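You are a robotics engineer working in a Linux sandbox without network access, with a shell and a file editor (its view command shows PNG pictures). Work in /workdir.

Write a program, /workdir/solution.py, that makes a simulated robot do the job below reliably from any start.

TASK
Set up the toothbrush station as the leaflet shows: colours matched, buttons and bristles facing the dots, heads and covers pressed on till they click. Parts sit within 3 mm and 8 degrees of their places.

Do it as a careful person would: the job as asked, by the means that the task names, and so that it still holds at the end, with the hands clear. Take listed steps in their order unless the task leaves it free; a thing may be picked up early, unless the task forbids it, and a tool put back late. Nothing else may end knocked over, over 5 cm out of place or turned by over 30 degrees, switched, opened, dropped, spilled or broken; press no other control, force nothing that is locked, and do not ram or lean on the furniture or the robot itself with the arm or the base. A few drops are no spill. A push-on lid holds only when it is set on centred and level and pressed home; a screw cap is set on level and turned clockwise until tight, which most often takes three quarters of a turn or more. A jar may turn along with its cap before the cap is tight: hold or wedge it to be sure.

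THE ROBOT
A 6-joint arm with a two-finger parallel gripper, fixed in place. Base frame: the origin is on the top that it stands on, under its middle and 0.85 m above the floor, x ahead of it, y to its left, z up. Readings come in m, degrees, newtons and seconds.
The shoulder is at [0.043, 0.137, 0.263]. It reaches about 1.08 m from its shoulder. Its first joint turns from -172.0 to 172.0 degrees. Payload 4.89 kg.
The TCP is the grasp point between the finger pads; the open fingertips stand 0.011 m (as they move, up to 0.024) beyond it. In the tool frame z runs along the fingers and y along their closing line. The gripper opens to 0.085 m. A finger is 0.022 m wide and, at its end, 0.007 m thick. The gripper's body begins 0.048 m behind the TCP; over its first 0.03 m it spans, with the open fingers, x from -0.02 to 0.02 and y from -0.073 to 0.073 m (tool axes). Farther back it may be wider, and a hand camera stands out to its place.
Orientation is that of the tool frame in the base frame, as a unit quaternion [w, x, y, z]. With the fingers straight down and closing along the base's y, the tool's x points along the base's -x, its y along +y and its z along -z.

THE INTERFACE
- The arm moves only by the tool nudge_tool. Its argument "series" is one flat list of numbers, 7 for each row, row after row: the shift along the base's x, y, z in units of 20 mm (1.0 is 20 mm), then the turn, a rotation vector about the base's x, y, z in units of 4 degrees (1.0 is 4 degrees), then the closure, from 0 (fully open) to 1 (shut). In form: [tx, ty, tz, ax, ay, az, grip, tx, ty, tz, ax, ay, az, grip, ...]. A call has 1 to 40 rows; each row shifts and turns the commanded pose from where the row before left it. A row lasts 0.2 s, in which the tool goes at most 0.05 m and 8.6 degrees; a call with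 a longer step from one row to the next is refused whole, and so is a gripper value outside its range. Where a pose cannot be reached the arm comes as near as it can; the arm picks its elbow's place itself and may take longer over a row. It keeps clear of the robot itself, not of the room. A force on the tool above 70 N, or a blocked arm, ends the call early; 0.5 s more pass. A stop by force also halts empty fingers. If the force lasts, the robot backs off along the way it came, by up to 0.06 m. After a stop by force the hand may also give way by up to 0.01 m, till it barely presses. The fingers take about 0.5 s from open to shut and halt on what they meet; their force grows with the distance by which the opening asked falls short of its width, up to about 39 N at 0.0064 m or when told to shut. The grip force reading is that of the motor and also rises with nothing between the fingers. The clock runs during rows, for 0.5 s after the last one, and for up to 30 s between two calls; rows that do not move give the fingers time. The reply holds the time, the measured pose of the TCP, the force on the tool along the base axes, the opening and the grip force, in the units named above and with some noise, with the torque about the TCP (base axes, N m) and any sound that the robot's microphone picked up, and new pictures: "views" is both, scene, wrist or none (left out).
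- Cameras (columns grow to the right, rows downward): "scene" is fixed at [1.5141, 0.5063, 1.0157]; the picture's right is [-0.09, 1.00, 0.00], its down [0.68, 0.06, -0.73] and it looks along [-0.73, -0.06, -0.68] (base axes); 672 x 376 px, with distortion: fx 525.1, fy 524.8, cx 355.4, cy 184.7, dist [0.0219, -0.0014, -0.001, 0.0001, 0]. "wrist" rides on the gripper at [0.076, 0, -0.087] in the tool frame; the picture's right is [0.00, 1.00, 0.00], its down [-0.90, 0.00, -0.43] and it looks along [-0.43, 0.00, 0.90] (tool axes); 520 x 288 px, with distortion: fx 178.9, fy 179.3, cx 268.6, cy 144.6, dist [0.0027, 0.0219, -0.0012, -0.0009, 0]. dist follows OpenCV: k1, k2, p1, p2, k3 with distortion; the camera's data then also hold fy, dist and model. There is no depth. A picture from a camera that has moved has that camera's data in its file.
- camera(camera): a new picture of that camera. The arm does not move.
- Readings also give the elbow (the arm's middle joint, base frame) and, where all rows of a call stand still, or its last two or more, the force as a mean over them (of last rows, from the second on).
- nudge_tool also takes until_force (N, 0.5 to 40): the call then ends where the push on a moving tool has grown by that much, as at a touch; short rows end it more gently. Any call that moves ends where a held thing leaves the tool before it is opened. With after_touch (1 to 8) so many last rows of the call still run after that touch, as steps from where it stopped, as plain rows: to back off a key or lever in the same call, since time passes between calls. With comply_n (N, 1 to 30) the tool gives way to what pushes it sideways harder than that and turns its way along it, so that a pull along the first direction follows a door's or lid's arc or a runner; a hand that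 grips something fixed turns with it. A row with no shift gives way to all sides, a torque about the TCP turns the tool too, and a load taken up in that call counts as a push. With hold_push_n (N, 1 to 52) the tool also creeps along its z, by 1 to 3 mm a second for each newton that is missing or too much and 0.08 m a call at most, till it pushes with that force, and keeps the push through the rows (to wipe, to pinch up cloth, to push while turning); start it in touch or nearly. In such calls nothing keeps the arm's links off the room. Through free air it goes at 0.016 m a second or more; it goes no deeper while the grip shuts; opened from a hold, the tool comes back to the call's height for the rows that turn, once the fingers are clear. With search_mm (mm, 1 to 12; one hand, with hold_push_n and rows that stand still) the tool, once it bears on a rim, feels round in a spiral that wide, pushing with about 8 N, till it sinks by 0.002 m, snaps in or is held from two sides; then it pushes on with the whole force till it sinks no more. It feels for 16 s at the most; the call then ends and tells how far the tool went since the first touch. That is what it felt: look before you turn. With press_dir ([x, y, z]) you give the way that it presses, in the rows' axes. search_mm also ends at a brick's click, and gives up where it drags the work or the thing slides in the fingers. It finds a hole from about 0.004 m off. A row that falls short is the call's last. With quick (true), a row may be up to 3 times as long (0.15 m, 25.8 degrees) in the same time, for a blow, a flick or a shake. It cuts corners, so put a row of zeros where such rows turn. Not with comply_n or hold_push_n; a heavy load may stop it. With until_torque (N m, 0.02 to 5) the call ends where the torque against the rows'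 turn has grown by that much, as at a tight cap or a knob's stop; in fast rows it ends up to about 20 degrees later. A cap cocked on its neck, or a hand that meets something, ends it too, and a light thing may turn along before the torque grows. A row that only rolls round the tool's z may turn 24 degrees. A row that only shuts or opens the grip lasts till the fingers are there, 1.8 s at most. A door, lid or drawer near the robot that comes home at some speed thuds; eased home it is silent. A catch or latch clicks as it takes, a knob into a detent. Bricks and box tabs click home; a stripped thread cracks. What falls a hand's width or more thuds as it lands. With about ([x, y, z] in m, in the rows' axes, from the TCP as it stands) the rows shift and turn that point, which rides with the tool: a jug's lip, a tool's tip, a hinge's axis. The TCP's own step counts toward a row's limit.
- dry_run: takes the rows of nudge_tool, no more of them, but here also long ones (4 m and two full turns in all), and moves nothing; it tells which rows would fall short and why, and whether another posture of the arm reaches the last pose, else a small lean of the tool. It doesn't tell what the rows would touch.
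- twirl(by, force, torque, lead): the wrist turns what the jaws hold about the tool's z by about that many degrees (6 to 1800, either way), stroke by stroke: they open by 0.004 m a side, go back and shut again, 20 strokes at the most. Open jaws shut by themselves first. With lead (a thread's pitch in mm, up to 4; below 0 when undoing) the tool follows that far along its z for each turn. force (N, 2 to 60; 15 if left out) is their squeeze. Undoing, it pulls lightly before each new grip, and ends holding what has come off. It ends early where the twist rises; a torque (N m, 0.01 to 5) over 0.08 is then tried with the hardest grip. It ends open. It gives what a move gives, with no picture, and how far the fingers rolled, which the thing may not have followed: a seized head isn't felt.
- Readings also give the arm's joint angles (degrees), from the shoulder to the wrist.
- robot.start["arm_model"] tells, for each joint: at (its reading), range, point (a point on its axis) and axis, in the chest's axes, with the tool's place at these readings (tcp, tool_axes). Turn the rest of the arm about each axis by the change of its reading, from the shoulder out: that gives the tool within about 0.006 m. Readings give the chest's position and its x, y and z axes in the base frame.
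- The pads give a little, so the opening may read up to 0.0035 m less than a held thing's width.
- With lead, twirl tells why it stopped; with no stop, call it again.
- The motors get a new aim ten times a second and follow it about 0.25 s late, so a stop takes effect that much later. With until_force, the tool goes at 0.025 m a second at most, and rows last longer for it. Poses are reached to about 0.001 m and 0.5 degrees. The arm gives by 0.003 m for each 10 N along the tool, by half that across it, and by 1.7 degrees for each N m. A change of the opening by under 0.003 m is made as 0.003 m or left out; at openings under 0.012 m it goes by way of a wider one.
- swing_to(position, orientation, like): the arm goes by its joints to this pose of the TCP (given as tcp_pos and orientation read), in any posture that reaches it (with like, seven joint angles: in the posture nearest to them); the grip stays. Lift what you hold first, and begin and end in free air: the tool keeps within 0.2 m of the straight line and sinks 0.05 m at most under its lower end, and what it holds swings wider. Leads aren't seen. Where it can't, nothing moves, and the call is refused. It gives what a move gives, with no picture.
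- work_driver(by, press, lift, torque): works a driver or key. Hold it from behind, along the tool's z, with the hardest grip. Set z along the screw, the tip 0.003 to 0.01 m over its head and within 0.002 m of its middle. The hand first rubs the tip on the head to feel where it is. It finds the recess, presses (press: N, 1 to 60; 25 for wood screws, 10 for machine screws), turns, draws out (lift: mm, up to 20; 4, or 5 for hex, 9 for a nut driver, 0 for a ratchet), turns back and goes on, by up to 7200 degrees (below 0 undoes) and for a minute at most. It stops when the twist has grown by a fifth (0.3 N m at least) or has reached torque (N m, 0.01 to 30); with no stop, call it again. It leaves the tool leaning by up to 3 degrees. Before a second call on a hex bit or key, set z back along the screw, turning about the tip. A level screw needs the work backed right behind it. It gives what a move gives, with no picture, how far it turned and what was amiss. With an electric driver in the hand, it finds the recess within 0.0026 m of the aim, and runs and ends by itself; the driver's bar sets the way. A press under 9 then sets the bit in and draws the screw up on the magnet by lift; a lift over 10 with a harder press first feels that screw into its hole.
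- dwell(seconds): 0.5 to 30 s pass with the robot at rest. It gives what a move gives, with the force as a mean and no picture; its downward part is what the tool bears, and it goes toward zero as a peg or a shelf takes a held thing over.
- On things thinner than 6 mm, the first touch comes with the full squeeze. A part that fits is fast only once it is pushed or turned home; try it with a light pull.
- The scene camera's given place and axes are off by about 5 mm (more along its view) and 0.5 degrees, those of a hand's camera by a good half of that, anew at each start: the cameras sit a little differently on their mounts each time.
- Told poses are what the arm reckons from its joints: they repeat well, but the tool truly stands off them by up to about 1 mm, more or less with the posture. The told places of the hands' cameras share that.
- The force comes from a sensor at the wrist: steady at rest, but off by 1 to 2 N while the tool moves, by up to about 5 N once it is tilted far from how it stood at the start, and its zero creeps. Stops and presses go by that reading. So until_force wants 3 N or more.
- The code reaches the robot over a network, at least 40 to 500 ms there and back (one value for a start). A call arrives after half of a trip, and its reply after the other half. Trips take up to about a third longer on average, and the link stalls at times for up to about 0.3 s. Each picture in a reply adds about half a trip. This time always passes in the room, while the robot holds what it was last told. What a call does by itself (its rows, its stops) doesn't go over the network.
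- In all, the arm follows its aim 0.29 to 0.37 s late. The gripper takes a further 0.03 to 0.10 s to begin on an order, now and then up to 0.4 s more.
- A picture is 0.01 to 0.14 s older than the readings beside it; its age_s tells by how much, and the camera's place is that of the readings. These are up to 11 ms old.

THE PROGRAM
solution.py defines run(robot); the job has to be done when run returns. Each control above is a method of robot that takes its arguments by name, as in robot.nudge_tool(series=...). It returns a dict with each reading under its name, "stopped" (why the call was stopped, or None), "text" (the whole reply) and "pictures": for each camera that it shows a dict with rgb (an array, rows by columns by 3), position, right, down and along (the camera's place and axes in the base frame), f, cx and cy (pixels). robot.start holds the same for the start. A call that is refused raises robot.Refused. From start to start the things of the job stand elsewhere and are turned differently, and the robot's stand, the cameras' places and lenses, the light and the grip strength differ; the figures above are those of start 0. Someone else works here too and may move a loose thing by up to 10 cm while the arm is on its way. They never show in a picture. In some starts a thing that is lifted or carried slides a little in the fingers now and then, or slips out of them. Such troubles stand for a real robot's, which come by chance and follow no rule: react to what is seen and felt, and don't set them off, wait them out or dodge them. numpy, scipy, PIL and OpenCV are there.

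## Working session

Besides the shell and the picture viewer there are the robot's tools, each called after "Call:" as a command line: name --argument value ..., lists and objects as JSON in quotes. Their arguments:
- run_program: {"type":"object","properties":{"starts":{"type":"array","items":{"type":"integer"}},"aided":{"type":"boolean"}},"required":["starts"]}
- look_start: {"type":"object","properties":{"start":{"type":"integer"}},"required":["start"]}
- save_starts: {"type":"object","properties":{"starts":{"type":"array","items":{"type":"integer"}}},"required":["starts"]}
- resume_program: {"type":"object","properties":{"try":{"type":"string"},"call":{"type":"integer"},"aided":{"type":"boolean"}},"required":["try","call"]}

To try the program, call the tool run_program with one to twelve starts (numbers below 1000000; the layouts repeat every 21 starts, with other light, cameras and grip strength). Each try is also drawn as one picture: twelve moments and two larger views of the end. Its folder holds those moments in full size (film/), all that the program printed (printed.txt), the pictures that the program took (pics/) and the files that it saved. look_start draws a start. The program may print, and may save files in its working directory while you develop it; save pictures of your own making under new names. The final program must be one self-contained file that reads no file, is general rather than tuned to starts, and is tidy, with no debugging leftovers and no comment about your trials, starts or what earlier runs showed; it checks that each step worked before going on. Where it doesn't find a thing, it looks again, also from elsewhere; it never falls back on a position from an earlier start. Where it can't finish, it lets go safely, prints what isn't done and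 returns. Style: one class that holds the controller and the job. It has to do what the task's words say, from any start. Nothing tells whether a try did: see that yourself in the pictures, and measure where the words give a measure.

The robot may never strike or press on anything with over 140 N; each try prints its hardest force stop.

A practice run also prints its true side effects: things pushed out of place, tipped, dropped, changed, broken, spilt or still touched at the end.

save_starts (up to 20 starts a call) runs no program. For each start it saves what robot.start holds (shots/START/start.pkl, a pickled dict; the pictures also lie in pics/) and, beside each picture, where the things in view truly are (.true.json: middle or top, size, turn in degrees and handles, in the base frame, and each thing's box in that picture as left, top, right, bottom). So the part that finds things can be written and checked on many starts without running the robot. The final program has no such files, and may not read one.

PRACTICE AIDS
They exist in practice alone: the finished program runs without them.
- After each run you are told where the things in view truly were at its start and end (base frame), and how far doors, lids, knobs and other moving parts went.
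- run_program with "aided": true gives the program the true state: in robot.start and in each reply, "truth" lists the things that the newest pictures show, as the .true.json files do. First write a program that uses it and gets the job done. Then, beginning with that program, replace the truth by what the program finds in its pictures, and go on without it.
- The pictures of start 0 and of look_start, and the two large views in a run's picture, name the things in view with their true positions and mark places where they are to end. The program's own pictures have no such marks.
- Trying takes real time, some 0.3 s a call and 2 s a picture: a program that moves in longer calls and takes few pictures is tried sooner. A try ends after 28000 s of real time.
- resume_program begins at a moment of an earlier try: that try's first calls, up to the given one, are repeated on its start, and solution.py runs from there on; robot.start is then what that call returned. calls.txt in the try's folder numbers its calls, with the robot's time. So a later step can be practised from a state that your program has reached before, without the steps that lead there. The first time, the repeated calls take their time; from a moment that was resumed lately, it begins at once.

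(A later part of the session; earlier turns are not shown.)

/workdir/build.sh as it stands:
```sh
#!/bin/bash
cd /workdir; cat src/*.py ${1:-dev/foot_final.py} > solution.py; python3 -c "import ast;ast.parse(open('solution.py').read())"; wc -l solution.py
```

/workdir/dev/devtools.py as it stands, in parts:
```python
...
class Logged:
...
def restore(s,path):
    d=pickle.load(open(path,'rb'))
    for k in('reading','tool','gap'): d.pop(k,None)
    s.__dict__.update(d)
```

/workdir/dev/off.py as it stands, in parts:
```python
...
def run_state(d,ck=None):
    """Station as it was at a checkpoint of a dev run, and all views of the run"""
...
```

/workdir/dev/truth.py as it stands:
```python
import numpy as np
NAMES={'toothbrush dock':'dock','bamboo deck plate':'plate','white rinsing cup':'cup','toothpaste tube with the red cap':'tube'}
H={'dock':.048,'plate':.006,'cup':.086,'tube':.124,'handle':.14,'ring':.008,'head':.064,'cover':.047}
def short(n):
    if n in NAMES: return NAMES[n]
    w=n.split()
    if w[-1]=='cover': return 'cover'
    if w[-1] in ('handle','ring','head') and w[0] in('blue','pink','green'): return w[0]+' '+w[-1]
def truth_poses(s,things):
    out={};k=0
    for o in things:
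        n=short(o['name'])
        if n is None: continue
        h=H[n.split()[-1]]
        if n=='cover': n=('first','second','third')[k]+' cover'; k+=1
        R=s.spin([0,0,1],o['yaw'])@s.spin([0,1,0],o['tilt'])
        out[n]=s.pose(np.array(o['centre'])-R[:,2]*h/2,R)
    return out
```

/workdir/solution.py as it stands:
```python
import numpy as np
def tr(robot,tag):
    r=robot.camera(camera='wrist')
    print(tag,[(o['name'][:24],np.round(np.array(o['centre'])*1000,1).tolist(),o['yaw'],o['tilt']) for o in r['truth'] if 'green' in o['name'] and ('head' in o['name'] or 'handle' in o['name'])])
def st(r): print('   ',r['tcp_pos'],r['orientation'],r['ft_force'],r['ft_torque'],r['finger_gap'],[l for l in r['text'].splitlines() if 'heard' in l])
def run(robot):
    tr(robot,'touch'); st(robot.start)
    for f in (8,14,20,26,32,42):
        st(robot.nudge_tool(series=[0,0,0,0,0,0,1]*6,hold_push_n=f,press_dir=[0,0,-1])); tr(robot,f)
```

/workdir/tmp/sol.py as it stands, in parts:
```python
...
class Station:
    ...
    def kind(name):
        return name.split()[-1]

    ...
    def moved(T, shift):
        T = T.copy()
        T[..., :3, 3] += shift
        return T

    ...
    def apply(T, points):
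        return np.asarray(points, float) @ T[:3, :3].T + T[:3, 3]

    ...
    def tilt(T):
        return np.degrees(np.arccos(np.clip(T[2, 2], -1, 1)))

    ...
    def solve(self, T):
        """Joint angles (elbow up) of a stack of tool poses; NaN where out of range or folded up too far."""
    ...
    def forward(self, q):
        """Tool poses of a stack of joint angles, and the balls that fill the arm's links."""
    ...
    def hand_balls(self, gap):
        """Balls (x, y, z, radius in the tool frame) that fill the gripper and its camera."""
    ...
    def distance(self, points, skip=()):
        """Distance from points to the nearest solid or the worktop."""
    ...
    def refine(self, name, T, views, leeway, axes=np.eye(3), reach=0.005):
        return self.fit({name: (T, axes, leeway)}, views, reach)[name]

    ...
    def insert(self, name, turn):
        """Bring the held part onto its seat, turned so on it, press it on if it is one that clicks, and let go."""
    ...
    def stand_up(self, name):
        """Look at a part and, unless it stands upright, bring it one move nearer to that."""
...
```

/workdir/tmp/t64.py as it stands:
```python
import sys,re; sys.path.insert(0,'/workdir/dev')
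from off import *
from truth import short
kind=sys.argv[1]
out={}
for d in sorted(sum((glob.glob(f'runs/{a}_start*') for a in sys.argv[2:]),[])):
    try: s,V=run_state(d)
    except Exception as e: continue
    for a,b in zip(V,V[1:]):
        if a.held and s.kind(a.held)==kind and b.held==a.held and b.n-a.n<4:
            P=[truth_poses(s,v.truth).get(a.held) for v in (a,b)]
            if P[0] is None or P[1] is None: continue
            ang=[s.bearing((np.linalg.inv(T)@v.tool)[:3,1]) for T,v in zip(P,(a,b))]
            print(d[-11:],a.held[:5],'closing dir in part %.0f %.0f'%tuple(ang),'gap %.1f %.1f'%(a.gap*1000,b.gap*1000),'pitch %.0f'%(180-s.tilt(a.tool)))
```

```bash
cd /workdir && python tmp/t64.py handle 019 021 | awk '{print int(($7+360)%180+0.5), $10}' | sort -n | awk '{printf "%s:%s ", $1,$2} END{print ""}' | fold -w 200; sed -n '/^\[152/,/^\[175/p' runs/021_start39/dev.log | cut -c1-150; sed -n '143,166p' runs/021_start39/calls.log | cut -c1-130; cat > tmp/t65.py <<'E'
import sys; sys.path.insert(0,'/workdir/dev')
from off import *
from truth import short
s,V=run_state('/workdir/runs/021_start39',152)
for v in V:
    if 140<v.n<175: print(v.n,[(o['yaw'],o['centre']) for o in v.truth if short(o['name'])=='tube'], v.tool[:3,3].round(3), round(180-s.tilt(v.tool)), v.gap)
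E
python tmp/t65.py
```

```text
12:23.1 13:23.2 13:23.2 13:23.2 14:23.1 14:23.2 14:23.2 14:23.7 15:23.2 15:23.3 15:23.7 16:23.2 17:23.1 27:20.7 41:24.1 42:23.9 42:24.1 43:24.0 43:24.0 43:24.1 43:24.1 43:24.1 44:23.6 44:23.7 44:23.8 
44:23.9 44:23.9 44:24.0 44:24.0 44:24.1 44:24.1 45:23.6 45:23.7 45:23.7 45:24.0 45:24.0 45:24.1 45:24.1 47:23.5 47:23.5 60:23.0 60:23.1 60:23.2 61:23.1 61:23.2 62:22.8 73:23.1 75:23.1 83:23.9 88:24.0 
89:24.0 90:24.0 90:24.4 105:23.5 105:23.6 105:23.8 105:23.8 106:23.1 119:20.7 119:23.1 119:23.2 120:12.3 120:23.6 120:23.6 120:23.6 120:23.7 123:11.6 135:24.4 135:24.4 135:24.5 136:24.5 138:24.4 147:2
3.8 149:23.6 149:23.7 150:23.6 155:22.9 
[152 404s] locate tube 3 share 0.65 n397 margin 0.09 err[ 0.3 -1.1 -1.2] y-1 t0/0
[152 404s] off seat tube 1.2mm 0.1deg
[152 404s] == ck stand_up third cover
[156 417s] locate third cover 2 share 0.82 n134 margin 0.24 err[ 0.4 -0.7 -2.5] t91/90
[156 417s] take third cover -3.0 0.032 (0.014, 55, True)
[159 427s] examine third cover 3 share 0.73 n205 err[ 0.5 -0.7 -3. ] t93/90
[166 442s] load third cover kept err[ 0.2 -0.1 -1.8] t92/90 | fit err[ 1.6 -0.5 -0.3] t90/90 share 0.76 n70
[166 442s]   gap 0.0252 45.1
[168 451s] load third cover kept err[-1.1  1.2 -0.9] t0/3 | fit err[-0.5  0.4 -1.8] t2/3 share 0.81 n69
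[178 473s] locate third cover 2 share 0.79 n110 margin 0.45 err[ 0.5 -0.9 -0.5] t0/0
[178 473s] == ck install blue handle
[182 484s] locate blue handle 2 share 0.97 n237 margin 0.17 err[ 0.8 -0.3 -0.1] y-2 t0/0
[182 484s] take blue handle 9.5 0.102 (0.014, 0, False)
[185 494s] examine blue handle 3 share 0.93 n361 err[ 0.8 -0.2 -0.1] y-1 t0/0
[192 509s] load blue handle kept err[-0.2 -0.1  0. ] y-1 t0/0 | fit err[-0.  -0.6 -0. ] y-0 t0/0 share 0.79 n117
[192 509s]   gap 0.0237 45.0
[194 517s] load blue handle kept err[-0.6 -0.2 -0.2] y-1 t0/0 | fit err[-0.4 -0.1 -0.1] y-2 t1/0 share 0.72 n118
[194 517s] examine plate 1 share 0.99 n89 err[ 0.9 -0.6 -0.2] y-0 t0/0
[197 525s] touch blue handle 0.2
[205 540s] locate blue handle 2 share 0.90 n253 margin 0.14 err[ 0.1 -1.1 -0.4] y-2 t0/0
[205 540s] off seat blue handle 0.5mm 0.6deg
[205 540s] == ck install pink handle
[209 552s] locate pink handle 2 share 0.96 n258 margin 0.19 err[ 0.9 -1.2 -0.1] y-1 t0/0
[209 552s] take pink handle 9.5 0.102 (0.014, 0, False)
[212 562s] examine pink handle 3 share 0.89 n374 err[ 0.8 -0.8 -0.1] y0 t0/0
[219 577s] SETBACK the pink handle slipped out []
[222 584s] search set()
[235 616s] locate pink handle 2 share 0.87 n252 margin 0.11 err[ 0.4 -1.  -0.1] y-0 t0/0
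[235 616s] take pink handle 9.5 0.102 (0.014, 0, False)
[238 628s] examine pink handle 3 share 0.90 n354 err[ 0.4 -0.8 -0.1] y0 t0/0
[245 643s] load pink handle kept err[-0.1 -0.2  0.6] y0 t0/1 | fit err[ 0.3 -0.1  0.5] y0 t1/1 share 0.79 n86
[245 643s]   gap 0.0237 44.6
[247 652s] load pink handle kept err[-0.2  0.   0.2] y-0 t0/1 | fit err[ 0.4 -0.2  0.1] y0 t0/1 share 0.86 n90
[247 652s] examine plate 1 share 0.81 n124 err[ 0.5 -0.1 -0.2] y-0 t0/0
[250 659s] touch pink handle 18.0
[253 664s] touch pink handle 18.6
[256 669s] touch pink handle -0.5
[264 686s] locate pink handle 2 share 0.89 n256 margin 0.13 err[ 0.1 -0.6 -0.1] y-1 t0/0
[264 686s] off seat pink handle 0.1mm 0.3deg
[264 686s] == ck install green handle
[268 701s] locate green handle 2 share 0.98 n252 margin 0.18 err[ 1.  -1.  -0.1] y-1 t0/0
[268 701s] take green handle 9.5 0.102 (0.014, 0, False)
[271 710s] examine green handle 3 share 0.91 n374 err[ 0.9 -1.2 -0.1] y-1 t0/0
[278 725s] load green handle kept err[ 1.  -0.2  0.4] y-1 t0/0 | fit err[ 0.5 -0.6  0.2] y-3 t0/0 share 0.76 n111
[278 725s]   gap 0.0239 44.7
[280 732s] load green handle kept err[-1.4 -0.4  0.4] y-1 t0/1 | fit err[-1.8  0.1  0.2] y-3 t3/1 share 0.59 n116
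[280 732s] examine plate 1 share 0.73 n64 err[ 1.  -0.2 -0.2] y-1 t0/0
[282 736s] touch green handle 25.8
[285 741s] touch green handle 25.6
[288 746s] touch green handle 18.7
[291 751s] touch green handle 0.2
[299 768s] locate green handle 2 share 0.89 n244 margin 0.11 err[ 0.2 -0.5 -1.1] y-2 t0/0
[299 768s] off seat green handle 1.7mm 1.1deg
[299 768s] == ck install blue ring
[303 780s] examine blue handle 2 share 0.90 n256 err[ 0.4 -1.4 -0.4] y-2 t0/0
[307 791s] locate blue ring 2 share 1.00 n160 margin 1.64 err[ 0.7 -0.  -0.1] t0/0
[307 791s] take blue ring 9.5 0.011 (0.014, 0, False)
[310 798s] examine blue ring 3 share 0.99 n240 err[ 0.5 -0.1 -0.1] t0/0
[316 812s] load blue ring kept err[ 0.3 -0.8 -0.4] t0/0 | fit err[-0.  -0.5 -0.5] t1/0 share 0.90 n80
[316 812s]   gap 0.02 44.4
[318 818s] load blue ring kept err[ 0.3 -0.6  0.2] t0/1 | fit err[ 0.2 -0.8  0.2] t1/1 share 0.89 n80
[321 826s] touch blue ring 0.1
[325 834s] off seat blue ring 0.4mm 0.0deg
[329 843s] locate blue ring 2 share 0.88 n138 margin 1.52 err[-0.  -0.7  0.1] t0/0
[329 843s] off seat blue ring 0.7mm 0.2deg
[329 843s] == ck install pink ring
[333 853s] examine pink handle 2 share 0.89 n245 err[ 0.4 -0.6 -0.1] y-1 t0/0
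[337 865s] locate pink ring 2 share 0.72 n160 margin 1.36 err[ 0.7 -0.5 -0.1] t0/0
[337 865s] take pink ring 9.5 0.011 (0.014, 0, False)
[340 873s] examine pink ring 3 share 0.73 n240 err[ 0.4 -0.5 -0.4] t2/0
[347 888s] load pink ring kept err[0.9 0.  0. ] t0/0 | fit err[ 0.5  0.4 -0.1] t0/0 share 0.76 n80
[347 888s]   gap 0.02 44.8
[349 894s] load pink ring kept err[ 0.6  0.2 -0.3] t0/1 | fit err[ 0.4  0.  -0.3] t0/1 share 0.50 n80
[352 903s] touch pink ring -0.0
[356 910s] off seat pink ring 0.2mm 0.0deg
[360 920s] locate pink ring 2 share 0.80 n137 margin 1.44 err[-0.3 -0.4 -0. ] t0/0
[360 920s] off seat pink ring 0.7mm 0.1deg
[360 920s] == ck install green ring
[364 928s] examine green handle 2 share 0.88 n256 err[-0.1 -0.4 -1. ] y-2 t0/0
[368 939s] locate green ring 2 share 0.74 n160 margin 1.40 err[ 0.5  0.3 -0.1] t0/0
[368 939s] take green ring 9.5 0.011 (0.014, 0, False)
[371 946s] examine green ring 3 share 0.86 n240 err[ 0.7  0.2 -1.5] t3/0
[378 961s] load green ring kept err[-0.1 -0.   0.1] t0/0 | fit err[ 0.1 -0.1  0.1] t0/0 share 0.80 n80
[378 961s]   gap 0.02 44.8
[380 966s] load green ring kept err[-0.  -0.1 -0.3] t1/1 | fit err[-2.6  1.  -0.7] t1/1 share 0.54 n80
[383 974s] touch green ring 0.8
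[387 982s] off seat green ring 0.3mm 0.0deg
[391 991s] locate green ring 2 share 0.81 n139 margin 1.44 err[ 0.3 -0.7 -0.2] t0/0
[391 991s] off seat green ring 0.8mm 0.1deg
[391 991s] == ck install blue head
[395 1003s] examine blue handle 2 share 0.80 n222 err[ 0.  -0.  -0.4] y-2 t0/0
[401 1027s] locate blue head 3 share 0.83 n319 margin 0.32 err[ 0.6  0.2 -0.1] y-1 t0/0
[401 1027s] take blue head 9.5 0.015 (0.014, 0, False)
[404 1036s] examine blue head 4 share 0.79 n449 err[ 0.6  0.3 -0. ] y-0 t0/0
[410 1049s] load blue head kept err[0.4 0.4 0.6] y-1 t0/0 | fit err[0.1 0.2 0.5] y-1 t1/0 share 0.73 n116
[410 1049s]   gap 0.0132 45.0
[412 1057s] load blue head kept err[-0.3 -0.3  0.5] y-2 t1/1 | fit err[ 0.5 -0.3  0.4] y-1 t1/1 share 0.64 n116
[414 1062s] touch blue head 13.9
[415 1065s] push 42 ['heard: snap'] z158.2 [-1.86, 0.64, 26.32] 
[416 1068s] push 2 ['heard: snap'] z158.4 [0.23, 0.33, 6.61] 
[419 1074s] == ck install pink head
[425 1089s] examine pink handle 2 share 0.71 n229 err[ 0.7 -1.1 -0.1] y-1 t0/0
[431 1104s] locate pink head 3 share 0.87 n315 margin 0.30 err[ 0.4 -0.3 -0.1] y-0 t0/0
[431 1104s] take pink head 9.5 0.015 (0.014, 0, False)
[434 1114s] examine pink head 4 share 0.85 n445 err[ 0.5 -0.2 -0.1] y-1 t0/0
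[441 1129s] load pink head kept err[-0.   0.7 -0.3] y-1 t0/0 | fit err[-0.3  0.5 -0.4] y-0 t1/0 share 0.73 n116
[441 1129s]   gap 0.0132 44.5
[443 1137s] load pink head kept err[ 0.  -0.4  0.4] y-1 t0/0 | fit err[ 0.8 -0.6  0.2] y-1 t1/0 share 0.70 n118
[446 1144s] touch pink head 12.6
[447 1148s] push 42 ['heard: snap'] z158.2 [-1.83, 1.1, 25.8] 
[448 1151s] push 2 ['heard: snap'] z158.2 [0.23, 0.42, 7.02] 
[451 1156s] == ck install green head
[457 1171s] examine green handle 2 share 0.72 n239 err[-0.2 -0.4 -1. ] y-2 t0/0
[463 1187s] locate green head 3 share 0.82 n319 margin 0.32 err[ 0.4  0.4 -0.1] y-0 t0/0
[463 1187s] take green head 9.5 0.015 (0.014, 0, False)
[467 1198s] examine green head 4 share 0.83 n447 err[ 0.5  0.4 -0.3] y-0 t0/0
[474 1213s] load green head kept err[0.3 0.4 0.5] y-1 t0/0 | fit err[0.3 0.3 0.5] y-1 t1/0 share 0.64 n116
[474 1213s]   gap 0.0132 45.0
[476 1221s] load green head kept err[-0.1 -0.5 -1.7] y-1 t0/0 | fit err[-0.5 -1.2 -1.6] y-1 t1/0 share 0.68 n117
[479 1228s] touch green head 12.1
[480 1231s] push 42 ['heard: snap'] z157.9 [-1.94, 1.37, 27.11] 
[481 1234s] push 2 ['heard: snap'] z157.9 [0.02, 0.44, 6.7] 
[484 1240s] == ck install first cover
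[490 1255s] examine blue handle 2 share 0.75 n212 err[-0.2 -0.3 -0.4] y-1 t0/0
[494 1266s] locate first cover 2 share 0.83 n140 margin 0.19 err[-0.1  0.6 -2.3] t1/0
[494 1266s] take first cover 9.5 0.032 (0.014, 0, False)
[497 1274s] examine first cover 3 share 0.87 n210 err[ 0.2  0.6 -2.2] t2/0
[504 1288s] load first cover kept err[-0.1  0.5 -1.4] t2/1 | fit err[ 0.8  0.2 -1.3] t2/1 share 0.70 n70
[504 1288s]   gap 0.0252 45.0
[506 1294s] load first cover kept err[-0.3  0.1 -2. ] t1/1 | fit err[ 0.9 -0.4 -1.8] t0/1 share 0.66 n70
[509 1303s] touch first cover -0.2
[510 1306s] push 26 [] z203.4 [-0.99, 0.26, 22.46] 
[511 1309s] push 42 ['heard: snap'] z197.5 [-1.57, 0.4, 37.44] 
[512 1312s] push 2 ['heard: snap'] z197.7 [0.75, -0.2, 7.42] 
[515 1318s] == ck install second cover
[520 1331s] examine pink handle 2 share 0.86 n216 err[ 0.3 -1.3 -0.1] y-1 t0/0
[524 1341s] locate second cover 2 share 0.85 n110 margin 0.12 err[ 0.1 -0.1 -2.8] t3/0
[524 1341s] take second cover 9.5 0.032 (0.014, 0, False)
[527 1348s] examine second cover 3 share 0.87 n180 err[ 0.2 -0.  -2.9] t3/0
[534 1364s] load second cover kept err[ 0.8  0.2 -1.8] t3/0 | fit err[ 1.4 -0.1 -1.7] t2/0 share 0.57 n70
[534 1364s]   gap 0.0256 44.6
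[536 1369s] load second cover kept err[ 0.5  0.6 -2.4] t1/3 | fit err[ 1.1 -0.1 -2.4] t1/3 share 0.41 n70
[539 1378s] touch second cover -1.2
[540 1381s] push 26 ['heard: snap'] z203.2 [-0.97, 0.41, 22.39] 
[541 1384s] push 2 ['heard: snap'] z203.5 [0.46, -0.16, 4.79] 
[544 1390s] == ck install third cover
[549 1401s] examine green handle 2 share 0.76 n212 err[-0.2 -0.8 -1. ] y-2 t0/0
[553 1416s] locate third cover 2 share 0.88 n140 margin 0.42 err[ 0.4 -1.1 -0.5] t1/0
[553 1416s] take third cover 9.5 0.032 (0.014, 0, False)
[556 1427s] examine third cover 3 share 0.79 n211 err[ 0.5 -1.1 -0.7] t1/0
[563 1442s] load third cover kept err[ 0.3 -0.1 -0. ] t1/0 | fit err[ 1.3 -0.6 -0. ] t1/0 share 0.70 n70
[563 1442s]   gap 0.0252 44.5
[565 1448s] load third cover kept err[-0.  -0.3 -0.3] t1/0 | fit err[ 0.6 -0.7 -0.4] t1/0 share 0.50 n70
[568 1457s] touch third cover 2.0
[569 1460s] push 26 ['heard: snap'] z204.5 [-1.18, 1.16, 22.32] 
[570 1463s] push 2 ['heard: snap'] z204.5 [-0.12, 0.34, 4.51] 
[573 1469s] == ck locate plate
[577 1481s] locate plate 2 share 0.79 n252 margin 0.29 err[ 0.6 -0.2 -0.2] y-1 t0/0
[577 1481s] == ck true_up first cover
[583 1502s] locate blue handle 2 share 0.69 n236 margin 0.09 err[-0.1  0.1 -1. ] y0 t0/0
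[583 1502s] == ck true_up second cover
[587 1510s] locate pink handle 2 share 0.72 n224 margin 0.02 err[-0.2  0.2 -0.6] y0 t0/0
[587 1510s] == ck true_up third cover
[591 1520s] locate green handle 2 share 0.73 n234 margin 0.10 err[-0.  -1.  -1.4] y-2 t0/0
[592 1528s] == ck end
[594 1528s] VERDICT ppla 1.0/0 | ccup 0.3 | ttub 1.0/-10!! | bhan 0.8/0 | phan 0.5/1 | ghan 1.8/0 | brin 0.8 | prin 0.5 | grin 1.8 | bhea 0.5/-1 | phe
143 381.7 2  [0.6663, -0.0813, 0.0904] F [0.5, 0.8, 0.8] [0.54, 0.85, 0.67] g 0.0384 0.1  
144 384.0 6  [0.6663, -0.0814, 0.1102] F [0.8, 1.3, 0.1] [0.51, 1.14, 0.24] g 0.0384 0.1  
145 385.9 4  [0.6661, -0.0812, 0.1509] F [0.3, 1.3, 0.1]  g 0.0384 0.0  
146 387.5 2  [0.6661, -0.0812, 0.1506] F [0.2, 1.4, 0.1] [0.28, 1.27, 0.12] g 0.0853 0.1  
147 393.1 22  [0.6507, -0.073, 0.1665] F [0.0, 0.6, 0.8] [0.12, 0.64, 0.89] g 0.0853 0.1  
148 cam
149 397.6 14  [0.6718, -0.0311, 0.1473] F [0.4, 1.8, 1.1] [0.35, 1.8, 1.17] g 0.0853 0.2  
150 cam
151 403.8 22  [0.591, -0.1039, 0.1174] F [-0.1, 0.3, 1.1] [0.0, -0.02, 0.97] g 0.0853 0.0  
152 cam
153 410.8 22  [0.9533, 0.0325, 0.0718] F [-0.3, 0.3, 1.1] [-0.13, 0.28, 1.18] g 0.0853 0.0  
154 cam
155 417.2 23  [0.9874, 0.0376, 0.0816] F [0.2, 0.6, 1.1] [0.12, 0.8, 1.04] g 0.0853 0.0  
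156 cam
157 422.8 2  [0.9879, 0.038, 0.0818] F [-0.1, 0.7, 1.2] [0.09, 0.72, 1.16] g 0.04 0.0  
158 427.1 16  [0.9612, 0.044, 0.0983] F [0.2, 0.8, 1.3] [-0.08, 0.72, 1.61] g 0.04 0.1  
159 cam
160 430.6 8  [0.9611, 0.0436, 0.0732] F [-0.3, 0.7, 1.8] [-0.18, 0.9, 1.73] g 0.04 0.0  
161 432.9 6  [0.9617, 0.043, 0.0729] F [-0.1, 1.2, 1.6] [-0.05, 1.31, 1.6] g 0.04 0.0  
162 435.9 10 {'until_force': 6} [0.9621, 0.0432, 0.037] F [-0.5, 0.7, 2.1] [-0.25, 0.85, 1.9] g 0.04 0.1  
163 437.6 2  [0.9621, 0.0433, 0.0372] F [-0.1, 0.6, 2.1] [-0.25, 0.68, 1.97] g 0.0252 44.7  
164 439.9 6  [0.9619, 0.0431, 0.0676] F [0.1, 0.6, 0.9]  g 0.0252 44.8  
165 442.4 7  [0.962, 0.0431, 0.0918] F [-0.1, 0.8, 0.9] [-0.02, 0.84, 0.92] g 0.0252 45.1  
166 cam
148 [(-156.0, [0.657, -0.085, 0.076])] [ 0.651 -0.073  0.166] 15 0.0853
150 [(-156.0, [0.657, -0.085, 0.076])] [ 0.672 -0.031  0.147] 45 0.0853
152 [(-156.0, [0.657, -0.085, 0.076])] [ 0.591 -0.104  0.117] 0 0.0853
154 [(-156.0, [0.657, -0.085, 0.076])] [0.953 0.032 0.072] 15 0.0853
156 [(-156.0, [0.657, -0.085, 0.076])] [0.987 0.038 0.082] 15 0.0853
159 [(-156.0, [0.657, -0.085, 0.076])] [0.961 0.044 0.098] 37 0.04
166 [(-166.0, [0.658, -0.085, 0.076])] [0.962 0.043 0.092] 37 0.0252
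168 [(-166.0, [0.658, -0.085, 0.076])] [0.81  0.035 0.087] 55 0.0252
```

```bash
cd /workdir && cat > tmp/t66.py <<'E'
import sys; sys.path.insert(0,'/workdir/dev')
from off import *
s,V=run_state('/workdir/runs/021_start39',152)
v=[v for v in V if v.n==166][0]; T=v.tool.copy(); T[2,3]=0.037
q=s.solve(T[None]); print(q); _,links,rad=s.forward(q)
keep={k:s.poses[k] for k in ('tube',)}; s.poses=keep; s.fixtures={}
pts=links[0]; d=s.distance(pts)-rad
for k in np.argsort(d)[:5]: print(k,pts[k].round(3),rad[k],d[k].round(4))
b=s.hand_balls(.03); P=s.apply(T,b[:,:3]); s.poses=keep
print(T[:3,2], 'tube',s.poses['tube'][:3,3])
print(pts[-9:].round(3))
v=[v for v in V if v.n==152][0]
import json
E
python tmp/t66.py; ls runs/021_start39/film | head -20; grep -c . runs/021_start39/calls.txt
```

```text
[[ -5.9943  65.0751  69.1451 171.5516  89.279   -0.7926]]
20 [ 0.723 -0.07   0.169] 0.047 0.0079
21 [ 0.72  -0.094  0.169] 0.044 0.0084
22 [ 0.724 -0.055  0.169] 0.044 0.0168
19 [ 0.692 -0.066  0.199] 0.047 0.0169
23 [ 0.728 -0.015  0.169] 0.044 0.04
[ 0.6044 -0.0508 -0.7951] tube [ 0.6573 -0.0862  0.0128]
[[ 0.72  -0.094  0.169]
 [ 0.724 -0.055  0.169]
 [ 0.728 -0.015  0.169]
 [ 0.733  0.024  0.169]
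 [ 0.737  0.064  0.169]
 [ 0.717  0.066  0.154]
 [ 0.75   0.062  0.179]
 [ 0.783  0.059  0.204]
 [ 0.816  0.055  0.229]]
00_0s.png
01_72s.png
02_126s.png
03_190s.png
04_266s.png
05_370s.png
06_577s.png
07_799s.png
08_987s.png
09_1155s.png
10_1427s.png
11_1529s.png
594
```

```bash
cd /workdir && cat dev/foot_dev.py > tmp/foot_watch.py && cat >> tmp/foot_watch.py <<'E'


class Stop(BaseException): pass
class Watch(Dev):
    def follow(s, path, **o):
        r = super().follow(path, **o)
        x = s.robot.camera(camera='scene')
        print(s.robot.n, s.tool[:3, 3].round(3).tolist(), s.reading['joint angles'], s.reading['elbow'], [(t['yaw'], t['centre']) for t in x['truth'] if short(t['name']) == 'tube'])
        if s.held and s.tool[2, 3] > .06: raise Stop()
        return r
def run(robot):
    s = Watch(Logged(robot)); restore(s, '/workdir/runs/021_start39/ck_152.pkl'); s.robot.n = 1000
    try: s.stand_up('third cover')
    except Stop: pass
E
./build.sh tmp/foot_watch.py
```

```text
1821 solution.py
```

Call:
resume_program --try "021_start39" --call 152 --aided true

```text
start 39: the program ran to its end; ended at 441 s after 19 calls; force stops 0; side effects: ts cover green is still touched; picture: runs/023_start39/film.png
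truly, at the start (base frame, m): toothbrush dock middle [0.687, -0.042, 0.024], turned -156.0 degrees; bamboo deck plate middle [0.948, -0.068, 0.021], turned 2.0 degrees; blue toothbrush handle middle [0.422, 0.017, 0.076], turned -1.0 degrees; blue name ring middle [0.49, -0.104, 0.01], turned -1.0 degrees; pink toothbrush handle middle [0.492, 0.016, 0.076], turned -1.0 degrees; pink name ring middle [0.35, -0.101, 0.01], turned -1.0 degrees; green toothbrush handle middle [0.352, 0.019, 0.076], turned -1.0 degrees; green name ring middle [0.42, -0.103, 0.01], turned -1.0 degrees; white rinsing cup middle [1.107, 0.011, 0.049], turned -30.0 degrees; toothpaste tube with the red cap middle [1.099, -0.078, 0.068], turned 2.0 degrees; blue brush head middle [0.351, -0.042, 0.038], turned -1.0 degrees; clear head cover middle [0.871, 0.038, 0.03], turned 2.0 degrees; pink brush head middle [0.421, -0.043, 0.038], turned -1.0 degrees; clear head cover middle [0.921, 0.04, 0.03], turned 2.0 degrees; green brush head middle [0.491, -0.044, 0.038], turned -1.0 degrees; clear head cover middle [0.986, 0.048, 0.019], turned -107.0 degrees
truly, at the end (base frame, m): toothbrush dock middle [0.687, -0.042, 0.024], turned -156.0 degrees; bamboo deck plate middle [0.687, -0.042, 0.037], turned -156.0 degrees; blue toothbrush handle middle [0.422, 0.017, 0.076], turned -1.0 degrees; blue name ring middle [0.49, -0.104, 0.01], turned -1.0 degrees; pink toothbrush handle middle [0.492, 0.016, 0.076], turned -1.0 degrees; pink name ring middle [0.35, -0.101, 0.01], turned -1.0 degrees; green toothbrush handle middle [0.352, 0.019, 0.076], turned -1.0 degrees; green name ring middle [0.42, -0.103, 0.01], turned -1.0 degrees; white rinsing cup middle [0.735, -0.051, 0.057], turned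 2.0 degrees; toothpaste tube with the red cap middle [0.657, -0.085, 0.076], turned -156.0 degrees; blue brush head middle [0.351, -0.042, 0.038], turned -1.0 degrees; clear head cover middle [0.871, 0.038, 0.03], turned 2.0 degrees; pink brush head middle [0.421, -0.043, 0.038], turned -1.0 degrees; clear head cover middle [0.921, 0.04, 0.03], turned 2.0 degrees; green brush head middle [0.491, -0.044, 0.038], turned -1.0 degrees; clear head cover middle [0.986, 0.042, 0.048], turned -96.0 degrees
1002 [0.953, 0.032, 0.072] [-8.2, 62.3, 0.0, 54.9, 131.0, 84.1, 157.1] [0.4332, -0.046, 0.461] [(-156.0, [0.657, -0.085, 0.076])]
1005 [0.988, 0.037, 0.082] [-2.2, 78.5, 0.0, 17.4, 100.8, 104.4, 71.7] [0.476, -0.0089, 0.3481] [(-156.0, [0.657, -0.085, 0.076])]
1008 [0.988, 0.037, 0.082] [-2.2, 78.5, 0.0, 17.4, 100.8, 104.4, 71.7] [0.476, -0.0089, 0.3481] [(-156.0, [0.657, -0.085, 0.076])]
1010 [0.963, 0.044, 0.099] [-5.8, 59.0, 0.0, 68.7, 162.1, 89.9, 0.1] [0.423, -0.03, 0.4819] [(-156.0, [0.657, -0.085, 0.076])]
1013 [0.962, 0.044, 0.074] [-5.9, 61.3, 0.0, 69.2, 166.2, 89.4, -0.3] [0.432, -0.0318, 0.467] [(-156.0, [0.657, -0.085, 0.076])]
1015 [0.962, 0.044, 0.039] [-5.8, 64.7, 0.0, 68.5, 169.1, 89.8, -0.4] [0.4429, -0.0321, 0.444] [(-156.0, [0.657, -0.085, 0.076])]
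1017 [0.962, 0.044, 0.039] [-5.8, 64.7, 0.0, 68.5, 169.1, 89.8, -0.4] [0.4429, -0.0321, 0.444] [(-156.0, [0.657, -0.085, 0.076])]
1019 [0.962, 0.044, 0.068] [-5.8, 61.9, 0.0, 69.2, 167.0, 89.8, -0.4] [0.4341, -0.0311, 0.4629] [(-156.0, [0.657, -0.085, 0.076])]
```

```bash
cd /workdir && cat > tmp/t67.py <<'E'
import sys,re; sys.path.insert(0,'/workdir/dev')
from off import *
from collections import defaultdict
G=defaultdict(list)
for d in sorted(sum((glob.glob(f'runs/{a}') for a in sys.argv[1:]),[])):
    try: s,V=run_state(d)
    except Exception as e: continue
    s.poses={}
    for v in V:
        if not v.held or v.held=='plate' or v.gap<.003: continue
        name=v.held; s.held=name; T=v.tool@v.in_hand
        k=s.kind(name)
        cs=[np.array(o['centre']) for o in v.truth if short(o['name'])==('cover' if k=='cover' else name)]
        if not cs: continue
        m=s.apply(T,[0,0,H[k]/2]); e=min((m-c for c in cs),key=np.linalg.norm)*1000
        if np.linalg.norm(e)>30: continue
        fits=[s.refine(name,s.moved(T,-dz*sol.UP),[v],(0.001,0.0003,0.0015 if dz else .0005,0.5,1.5,10 if name=='tube' else 2),v.tool[:3,:3],0.004) for dz in (0,.005,.01,.015,.02)]
        sh=np.array([f.share for f in fits]); b=1+sh[1:].argmax(); gain=sh[b]-sh[0]
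        G[k].append(gain)
        if gain>.07 or e[2]>5: print(d[-11:],v.n,name,'err',e.round(0),'shares',sh.round(2),[f.count for f in fits],'slide %.1f'%((T-fits[b].pose)[2,3]*1000))
        v.maps={}
for k,g in G.items(): print(k,len(g),np.percentile(g,[5,50,95]).round(2))
E
export OMP_NUM_THREADS=1; (python tmp/t67.py "021_start[23]*" > tmp/o1.txt &  python tmp/t67.py "021_start4*" 019_start28 019_start5 019_start12 019_start19 > tmp/o2.txt; wait); cat tmp/o1.txt tmp/o2.txt
```

```text
021_start22 220 blue handle err [ 0.  0. -0.] shares [0.72 0.78 0.84 0.69 0.7 ] [85, 88, 89, 93, 93] slide 6.7
021_start22 273 green handle err [1. 0. 0.] shares [0.78 0.85 0.87 0.7  0.73] [88, 88, 89, 94, 94] slide 6.8
021_start22 294 green handle err [ 2. -1.  0.] shares [0.66 0.6  0.65 0.71 0.74] [89, 94, 95, 99, 99] slide 20.7
021_start22 367 pink ring err [0. 0. 0.] shares [0.45 0.61 0.64 0.65 0.15] [80, 80, 80, 80, 80] slide 10.0
021_start22 462 pink head err [ 1.  0. -0.] shares [0.47 0.52 0.56 0.58 0.25] [105, 105, 118, 132, 134] slide 8.9
021_start26 104 tube err [-1.  0.  1.] shares [0.33 0.42 0.42 0.32 0.35] [88, 91, 95, 99, 101] slide 9.2
021_start26 303 pink ring err [-0.  1. -1.] shares [0.42 0.5  0.5  0.49 0.18] [80, 80, 80, 80, 80] slide 4.7
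021_start26 462 first cover err [-1.  1.  0.] shares [0.67 0.76 0.73 0.66 0.5 ] [70, 70, 70, 70, 70] slide 3.6
021_start32 188 second cover err [ 0. -0. -0.] shares [0.74 0.9  0.8  0.74 0.36] [70, 70, 70, 70, 70] slide 2.9
021_start32 235 third cover err [0. 1. 1.] shares [0.81 0.89 0.83 0.35 0.25] [72, 72, 72, 72, 72] slide 2.3
021_start32 237 third cover err [-1. -0.  0.] shares [0.67 0.75 0.75 0.5  0.35] [72, 72, 72, 72, 65] slide 1.7
021_start32 338 green handle err [-0. -1.  1.] shares [0.6  0.65 0.66 0.66 0.67] [97, 95, 94, 98, 98] slide 20.4
021_start32 585 second cover err [-1.  1. -0.] shares [0.66 0.74 0.7  0.51 0.27] [70, 70, 70, 70, 70] slide 1.7
021_start32 587 second cover err [-1.  0. -0.] shares [0.69 0.76 0.71 0.4  0.39] [70, 70, 70, 70, 70] slide 1.8
021_start35 210 third cover err [-1. -3.  2.] shares [0.65 0.79 0.69 0.07 0.24] [68, 68, 68, 68, 68] slide 1.7
021_start35 231 third cover err [-0. -0. -0.] shares [0.74 0.81 0.64 0.14 0.19] [70, 70, 70, 70, 70] slide 1.5
021_start35 255 third cover err [-1. -3.  1.] shares [0.63 0.81 0.68 0.22 0.22] [68, 68, 68, 68, 68] slide 1.5
021_start35 276 third cover err [ 0. -1.  0.] shares [0.76 0.84 0.53 0.16 0.27] [70, 70, 70, 70, 70] slide 1.7
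021_start35 460 pink ring err [-2.  0. -1.] shares [0.41 0.59 0.56 0.08 0.15] [80, 80, 80, 80, 80] slide 3.9
021_start35 603 green head err [-0. -1. 10.] shares [0.23 0.72 0.73 0.71 0.71] [117, 128, 135, 133, 136] slide 10.3
021_start35 650 green head err [-4.  5.  7.] shares [0.33 0.62 0.36 0.23 0.15] [117, 120, 132, 133, 131] slide 4.5
021_start35 652 green head err [-6. -0.  7.] shares [0.29 0.6  0.33 0.3  0.08] [114, 122, 132, 133, 131] slide 4.4
021_start35 654 green head err [-0. -0.  9.] shares [0.32 0.7  0.73 0.72 0.68] [117, 128, 135, 132, 136] slide 10.0
021_start35 702 green head err [-4.  5.  7.] shares [0.29 0.65 0.34 0.27 0.12] [117, 122, 132, 136, 131] slide 4.8
021_start35 704 green head err [-6.  2.  6.] shares [0.28 0.63 0.39 0.33 0.12] [114, 122, 132, 134, 130] slide 4.4
021_start35 706 green head err [ 0. -0. 10.] shares [0.28 0.7  0.76 0.73 0.7 ] [117, 128, 135, 132, 136] slide 10.2
021_start35 753 green head err [ 1. -0.  9.] shares [0.25 0.6  0.69 0.68 0.66] [117, 126, 135, 133, 134] slide 10.9
021_start36 132 third cover err [ 0. -0. -0.] shares [0.67 0.8  0.83 0.47 0.24] [70, 70, 70, 70, 70] slide 8.4
021_start36 134 third cover err [0. 0. 1.] shares [0.44 0.65 0.44 0.44 0.35] [70, 72, 72, 72, 72] slide 2.8
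021_start36 159 blue handle err [ 0. -0.  1.] shares [0.75 0.86 0.7  0.61 0.72] [84, 84, 88, 92, 95] slide 3.7
021_start36 161 blue handle err [-0.  2.  1.] shares [0.81 0.92 0.95 0.72 0.72] [86, 86, 87, 93, 94] slide 6.8
021_start36 186 pink handle err [0. 0. 0.] shares [0.8  0.86 0.87 0.73 0.72] [85, 86, 86, 94, 95] slide 6.1
021_start36 188 pink handle err [0. 1. 0.] shares [0.85 0.93 0.9  0.63 0.61] [87, 85, 86, 93, 95] slide 3.7
021_start36 213 green handle err [ 1. -1.  1.] shares [0.62 0.66 0.66 0.67 0.71] [94, 94, 95, 98, 98] slide 20.7
021_start36 276 pink ring err [-0.  0. -1.] shares [0.45 0.56 0.56 0.51 0.25] [80, 80, 80, 80, 80] slide 4.6
021_start36 467 second cover err [-0.  0. -1.] shares [0.46 0.43 0.43 0.51 0.61] [70, 70, 70, 70, 70] slide 21.0
021_start37 193 green handle err [ 1. -1.  1.] shares [0.61 0.69 0.7  0.63 0.66] [96, 96, 96, 98, 98] slide 8.3
021_start37 195 green handle err [1. 2. 1.] shares [0.86 0.97 0.94 0.67 0.71] [92, 93, 94, 97, 97] slide 4.1
021_start37 265 pink ring err [ 0. -0.  0.] shares [0.56 0.64 0.61 0.5  0.12] [80, 80, 80, 80, 80] slide 5.2
021_start37 294 green ring err [ 0. -1. -0.] shares [0.48 0.6  0.61 0.61 0.09] [80, 80, 80, 80, 80] slide 7.8
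021_start37 449 second cover err [-4. -2. -0.] shares [0.63 0.71 0.68 0.22 0.38] [68, 68, 68, 68, 68] slide -0.3
021_start37 506 second cover err [ 1.  0. -0.] shares [0.66 0.67 0.69 0.73 0.26] [70, 70, 70, 70, 70] slide 8.3
021_start37 508 second cover err [-0.  0.  0.] shares [0.57 0.67 0.69 0.19 0.3 ] [70, 70, 70, 70, 70] slide 4.2
021_start37 535 third cover err [-0. -0.  0.] shares [0.56 0.67 0.6  0.41 0.31] [70, 70, 70, 70, 70] slide 2.1
021_start38 120 tube err [-1. -1. -2.] shares [0.42 0.51 0.27 0.33 0.37] [83, 86, 96, 99, 100] slide 1.8
021_start38 267 green handle err [ 0. -1.  0.] shares [0.46 0.52 0.61 0.6  0.64] [71, 80, 80, 81, 80] slide 17.1
021_start38 269 green handle err [ 1. -0. -0.] shares [0.53 0.63 0.68 0.69 0.68] [70, 81, 82, 81, 81] slide 13.0
021_start38 547 third cover err [-1. -1. -2.] shares [0.59 0.69 0.66 0.53 0.36] [70, 70, 70, 70, 70] slide 2.1
021_start39 136 tube err [-1.  1. -1.] shares [0.59 0.7  0.54 0.39 0.3 ] [63, 64, 70, 70, 69] slide 5.0
021_start39 219 pink handle err [ 1.  0. 24.] shares [0.38 0.4  0.42 0.56 0.59] [61, 67, 71, 80, 83] slide 21.5
021_start39 349 pink ring err [ 1.  0. -0.] shares [0.5  0.45 0.6  0.62 0.21] [80, 80, 80, 80, 80] slide 11.0
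021_start39 380 green ring err [-0. -0. -0.] shares [0.54 0.62 0.62 0.64 0.22] [80, 80, 80, 80, 80] slide 10.8
021_start39 534 second cover err [ 1.  0. -2.] shares [0.57 0.64 0.6  0.4  0.31] [70, 70, 70, 70, 70] slide 2.7
021_start39 536 second cover err [ 1.  1. -2.] shares [0.41 0.46 0.36 0.54 0.66] [70, 70, 70, 70, 70] slide 20.3
021_start39 565 third cover err [-0. -0. -0.] shares [0.5  0.54 0.51 0.37 0.61] [70, 70, 70, 70, 70] slide 21.3
cup 16 [-0.31 -0.08  0.01]
tube 16 [-0.08  0.02  0.1 ]
handle 51 [-0.09  0.02  0.15]
ring 48 [-0.11 -0.01  0.13]
head 57 [-0.06 -0.02  0.42]
cover 80 [-0.22  0.01  0.16]
019_start12 165 tube err [ 1. -0.  0.] shares [0.42 0.49 0.5  0.47 0.43] [117, 116, 111, 131, 138] slide 8.8
019_start12 167 tube err [ 1. -0. -0.] shares [0.39 0.44 0.55 0.55 0.47] [117, 119, 131, 135, 135] slide 10.0
019_start12 223 second cover err [ 0. -0. -1.] shares [0.62 0.75 0.35 0.3  0.22] [40, 40, 40, 50, 64] slide 2.0
019_start12 447 green ring err [-0. -0.  0.] shares [0.51 0.68 0.65 0.64 0.15] [80, 80, 80, 80, 80] slide 5.3
019_start12 520 blue head err [ 0. -0. -0.] shares [0.45 0.48 0.52 0.56 0.39] [110, 122, 127, 134, 127] slide 10.7
019_start12 522 blue head err [0. 0. 0.] shares [0.53 0.62 0.62 0.58 0.37] [115, 123, 125, 134, 128] slide 3.8
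019_start12 717 first cover err [ 1. -0. -0.] shares [0.71 0.79 0.75 0.29 0.34] [72, 72, 72, 70, 70] slide 1.9
019_start12 772 third cover err [1. 0. 0.] shares [0.6  0.8  0.73 0.7  0.31] [70, 70, 70, 70, 70] slide 2.7
019_start19 301 pink ring err [-0.  0. -1.] shares [0.46 0.64 0.61 0.59 0.24] [80, 80, 80, 80, 80] slide 5.1
019_start19 333 green ring err [ 0.  1. -0.] shares [0.4  0.6  0.61 0.57 0.12] [80, 80, 80, 80, 80] slide 7.8
019_start19 367 blue head err [ 0. -1. -0.] shares [0.45 0.5  0.56 0.55 0.49] [119, 127, 127, 127, 126] slide 7.2
019_start19 565 third cover err [-0.  1. -1.] shares [0.63 0.69 0.71 0.34 0.36] [70, 70, 70, 70, 70] slide 3.6
019_start28 103 tube err [-0. -1.  0.] shares [0.46 0.58 0.47 0.62 0.51] [59, 57, 57, 52, 51] slide 15.4
019_start28 105 tube err [ 0. -0. -0.] shares [0.53 0.65 0.52 0.65 0.56] [60, 55, 58, 52, 50] slide 4.5
019_start28 188 pink handle err [-0.  0. 16.] shares [0.64 0.71 0.78 0.81 0.83] [74, 76, 81, 81, 84] slide 18.1
019_start28 190 pink handle err [ 1. -1. 16.] shares [0.56 0.73 0.82 0.86 0.86] [77, 79, 80, 80, 81] slide 17.9
019_start28 238 pink handle err [-11.  -6.  21.] shares [0.02 0.25 0.28 0.17 0.18] [54, 64, 64, 69, 72] slide 11.1
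019_start28 241 pink handle err [-12. -13.  16.] shares [0.26 0.53 0.51 0.27 0.15] [53, 49, 47, 44, 40] slide 5.0
019_start28 243 pink handle err [-4.  1. 24.] shares [0.49 0.41 0.52 0.62 0.55] [53, 56, 63, 63, 71] slide 15.4
019_start28 278 pink handle err [ 0. -2. -0.] shares [0.78 0.91 0.87 0.82 0.56] [46, 47, 46, 45, 39] slide 5.4
019_start28 349 green handle err [-0. -1.  0.] shares [0.6  0.63 0.6  0.64 0.68] [72, 76, 73, 74, 77] slide 17.0
019_start28 739 second cover err [-0. -1.  0.] shares [0.41 0.34 0.4  0.43 0.59] [70, 70, 70, 70, 70] slide 20.8
019_start28 764 third cover err [ 0. -1. -0.] shares [0.61 0.66 0.74 0.67 0.44] [70, 70, 70, 70, 70] slide 5.5
019_start28 766 third cover err [ 1. -1. -0.] shares [0.53 0.59 0.61 0.47 0.47] [70, 70, 70, 70, 70] slide 3.7
/019_start5 107 tube err [-1.  0. -0.] shares [0.4  0.49 0.35 0.34 0.32] [81, 83, 95, 98, 99] slide 1.7
/019_start5 109 tube err [ 0.  1. -0.] shares [0.42 0.49 0.27 0.3  0.42] [81, 83, 93, 97, 97] slide 2.1
/019_start5 381 green ring err [-0.  0. -0.] shares [0.31 0.56 0.57 0.59 0.26] [80, 80, 80, 80, 80] slide 9.5
021_start40 193 green handle err [1. 0. 1.] shares [0.53 0.6  0.61 0.54 0.62] [68, 73, 79, 81, 76] slide 19.2
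021_start40 286 green ring err [-0.  0. -0.] shares [0.57 0.68 0.7  0.7  0.18] [80, 80, 80, 80, 80] slide 8.0
021_start40 318 blue head err [0. 0. 1.] shares [0.43 0.49 0.51 0.36 0.24] [106, 109, 122, 134, 136] slide 6.3
021_start40 471 third cover err [-0.  0.  0.] shares [0.64 0.79 0.76 0.8  0.26] [70, 70, 70, 70, 70] slide 6.1
021_start46 291 pink ring err [-1. -1. -1.] shares [0.52 0.64 0.62 0.21 0.21] [80, 80, 80, 80, 80] slide 4.6
021_start46 473 second cover err [-0. -1. -0.] shares [0.62 0.74 0.76 0.26 0.27] [72, 72, 72, 72, 70] slide 1.7
021_start49 105 tube err [ 0. -1. -1.] shares [0.47 0.65 0.57 0.65 0.55] [60, 55, 54, 51, 49] slide 5.3
021_start49 107 tube err [-0.  1. -1.] shares [0.55 0.65 0.5  0.64 0.57] [60, 55, 56, 50, 47] slide 5.0
021_start49 174 blue handle err [-0. -0.  3.] shares [0.78 0.86 0.75 0.62 0.35] [86, 88, 88, 88, 93] slide 4.2
021_start49 533 third cover err [ 1. -1. -0.] shares [0.49 0.51 0.51 0.39 0.6 ] [70, 70, 70, 70, 70] slide 20.5
cup 14 [-0.25 -0.16  0.02]
tube 18 [-0.05  0.05  0.16]
cover 54 [-0.17  0.01  0.15]
handle 53 [-0.12  0.02  0.22]
ring 42 [-0.05  0.    0.17]
head 42 [-0.06 -0.01  0.09]
```

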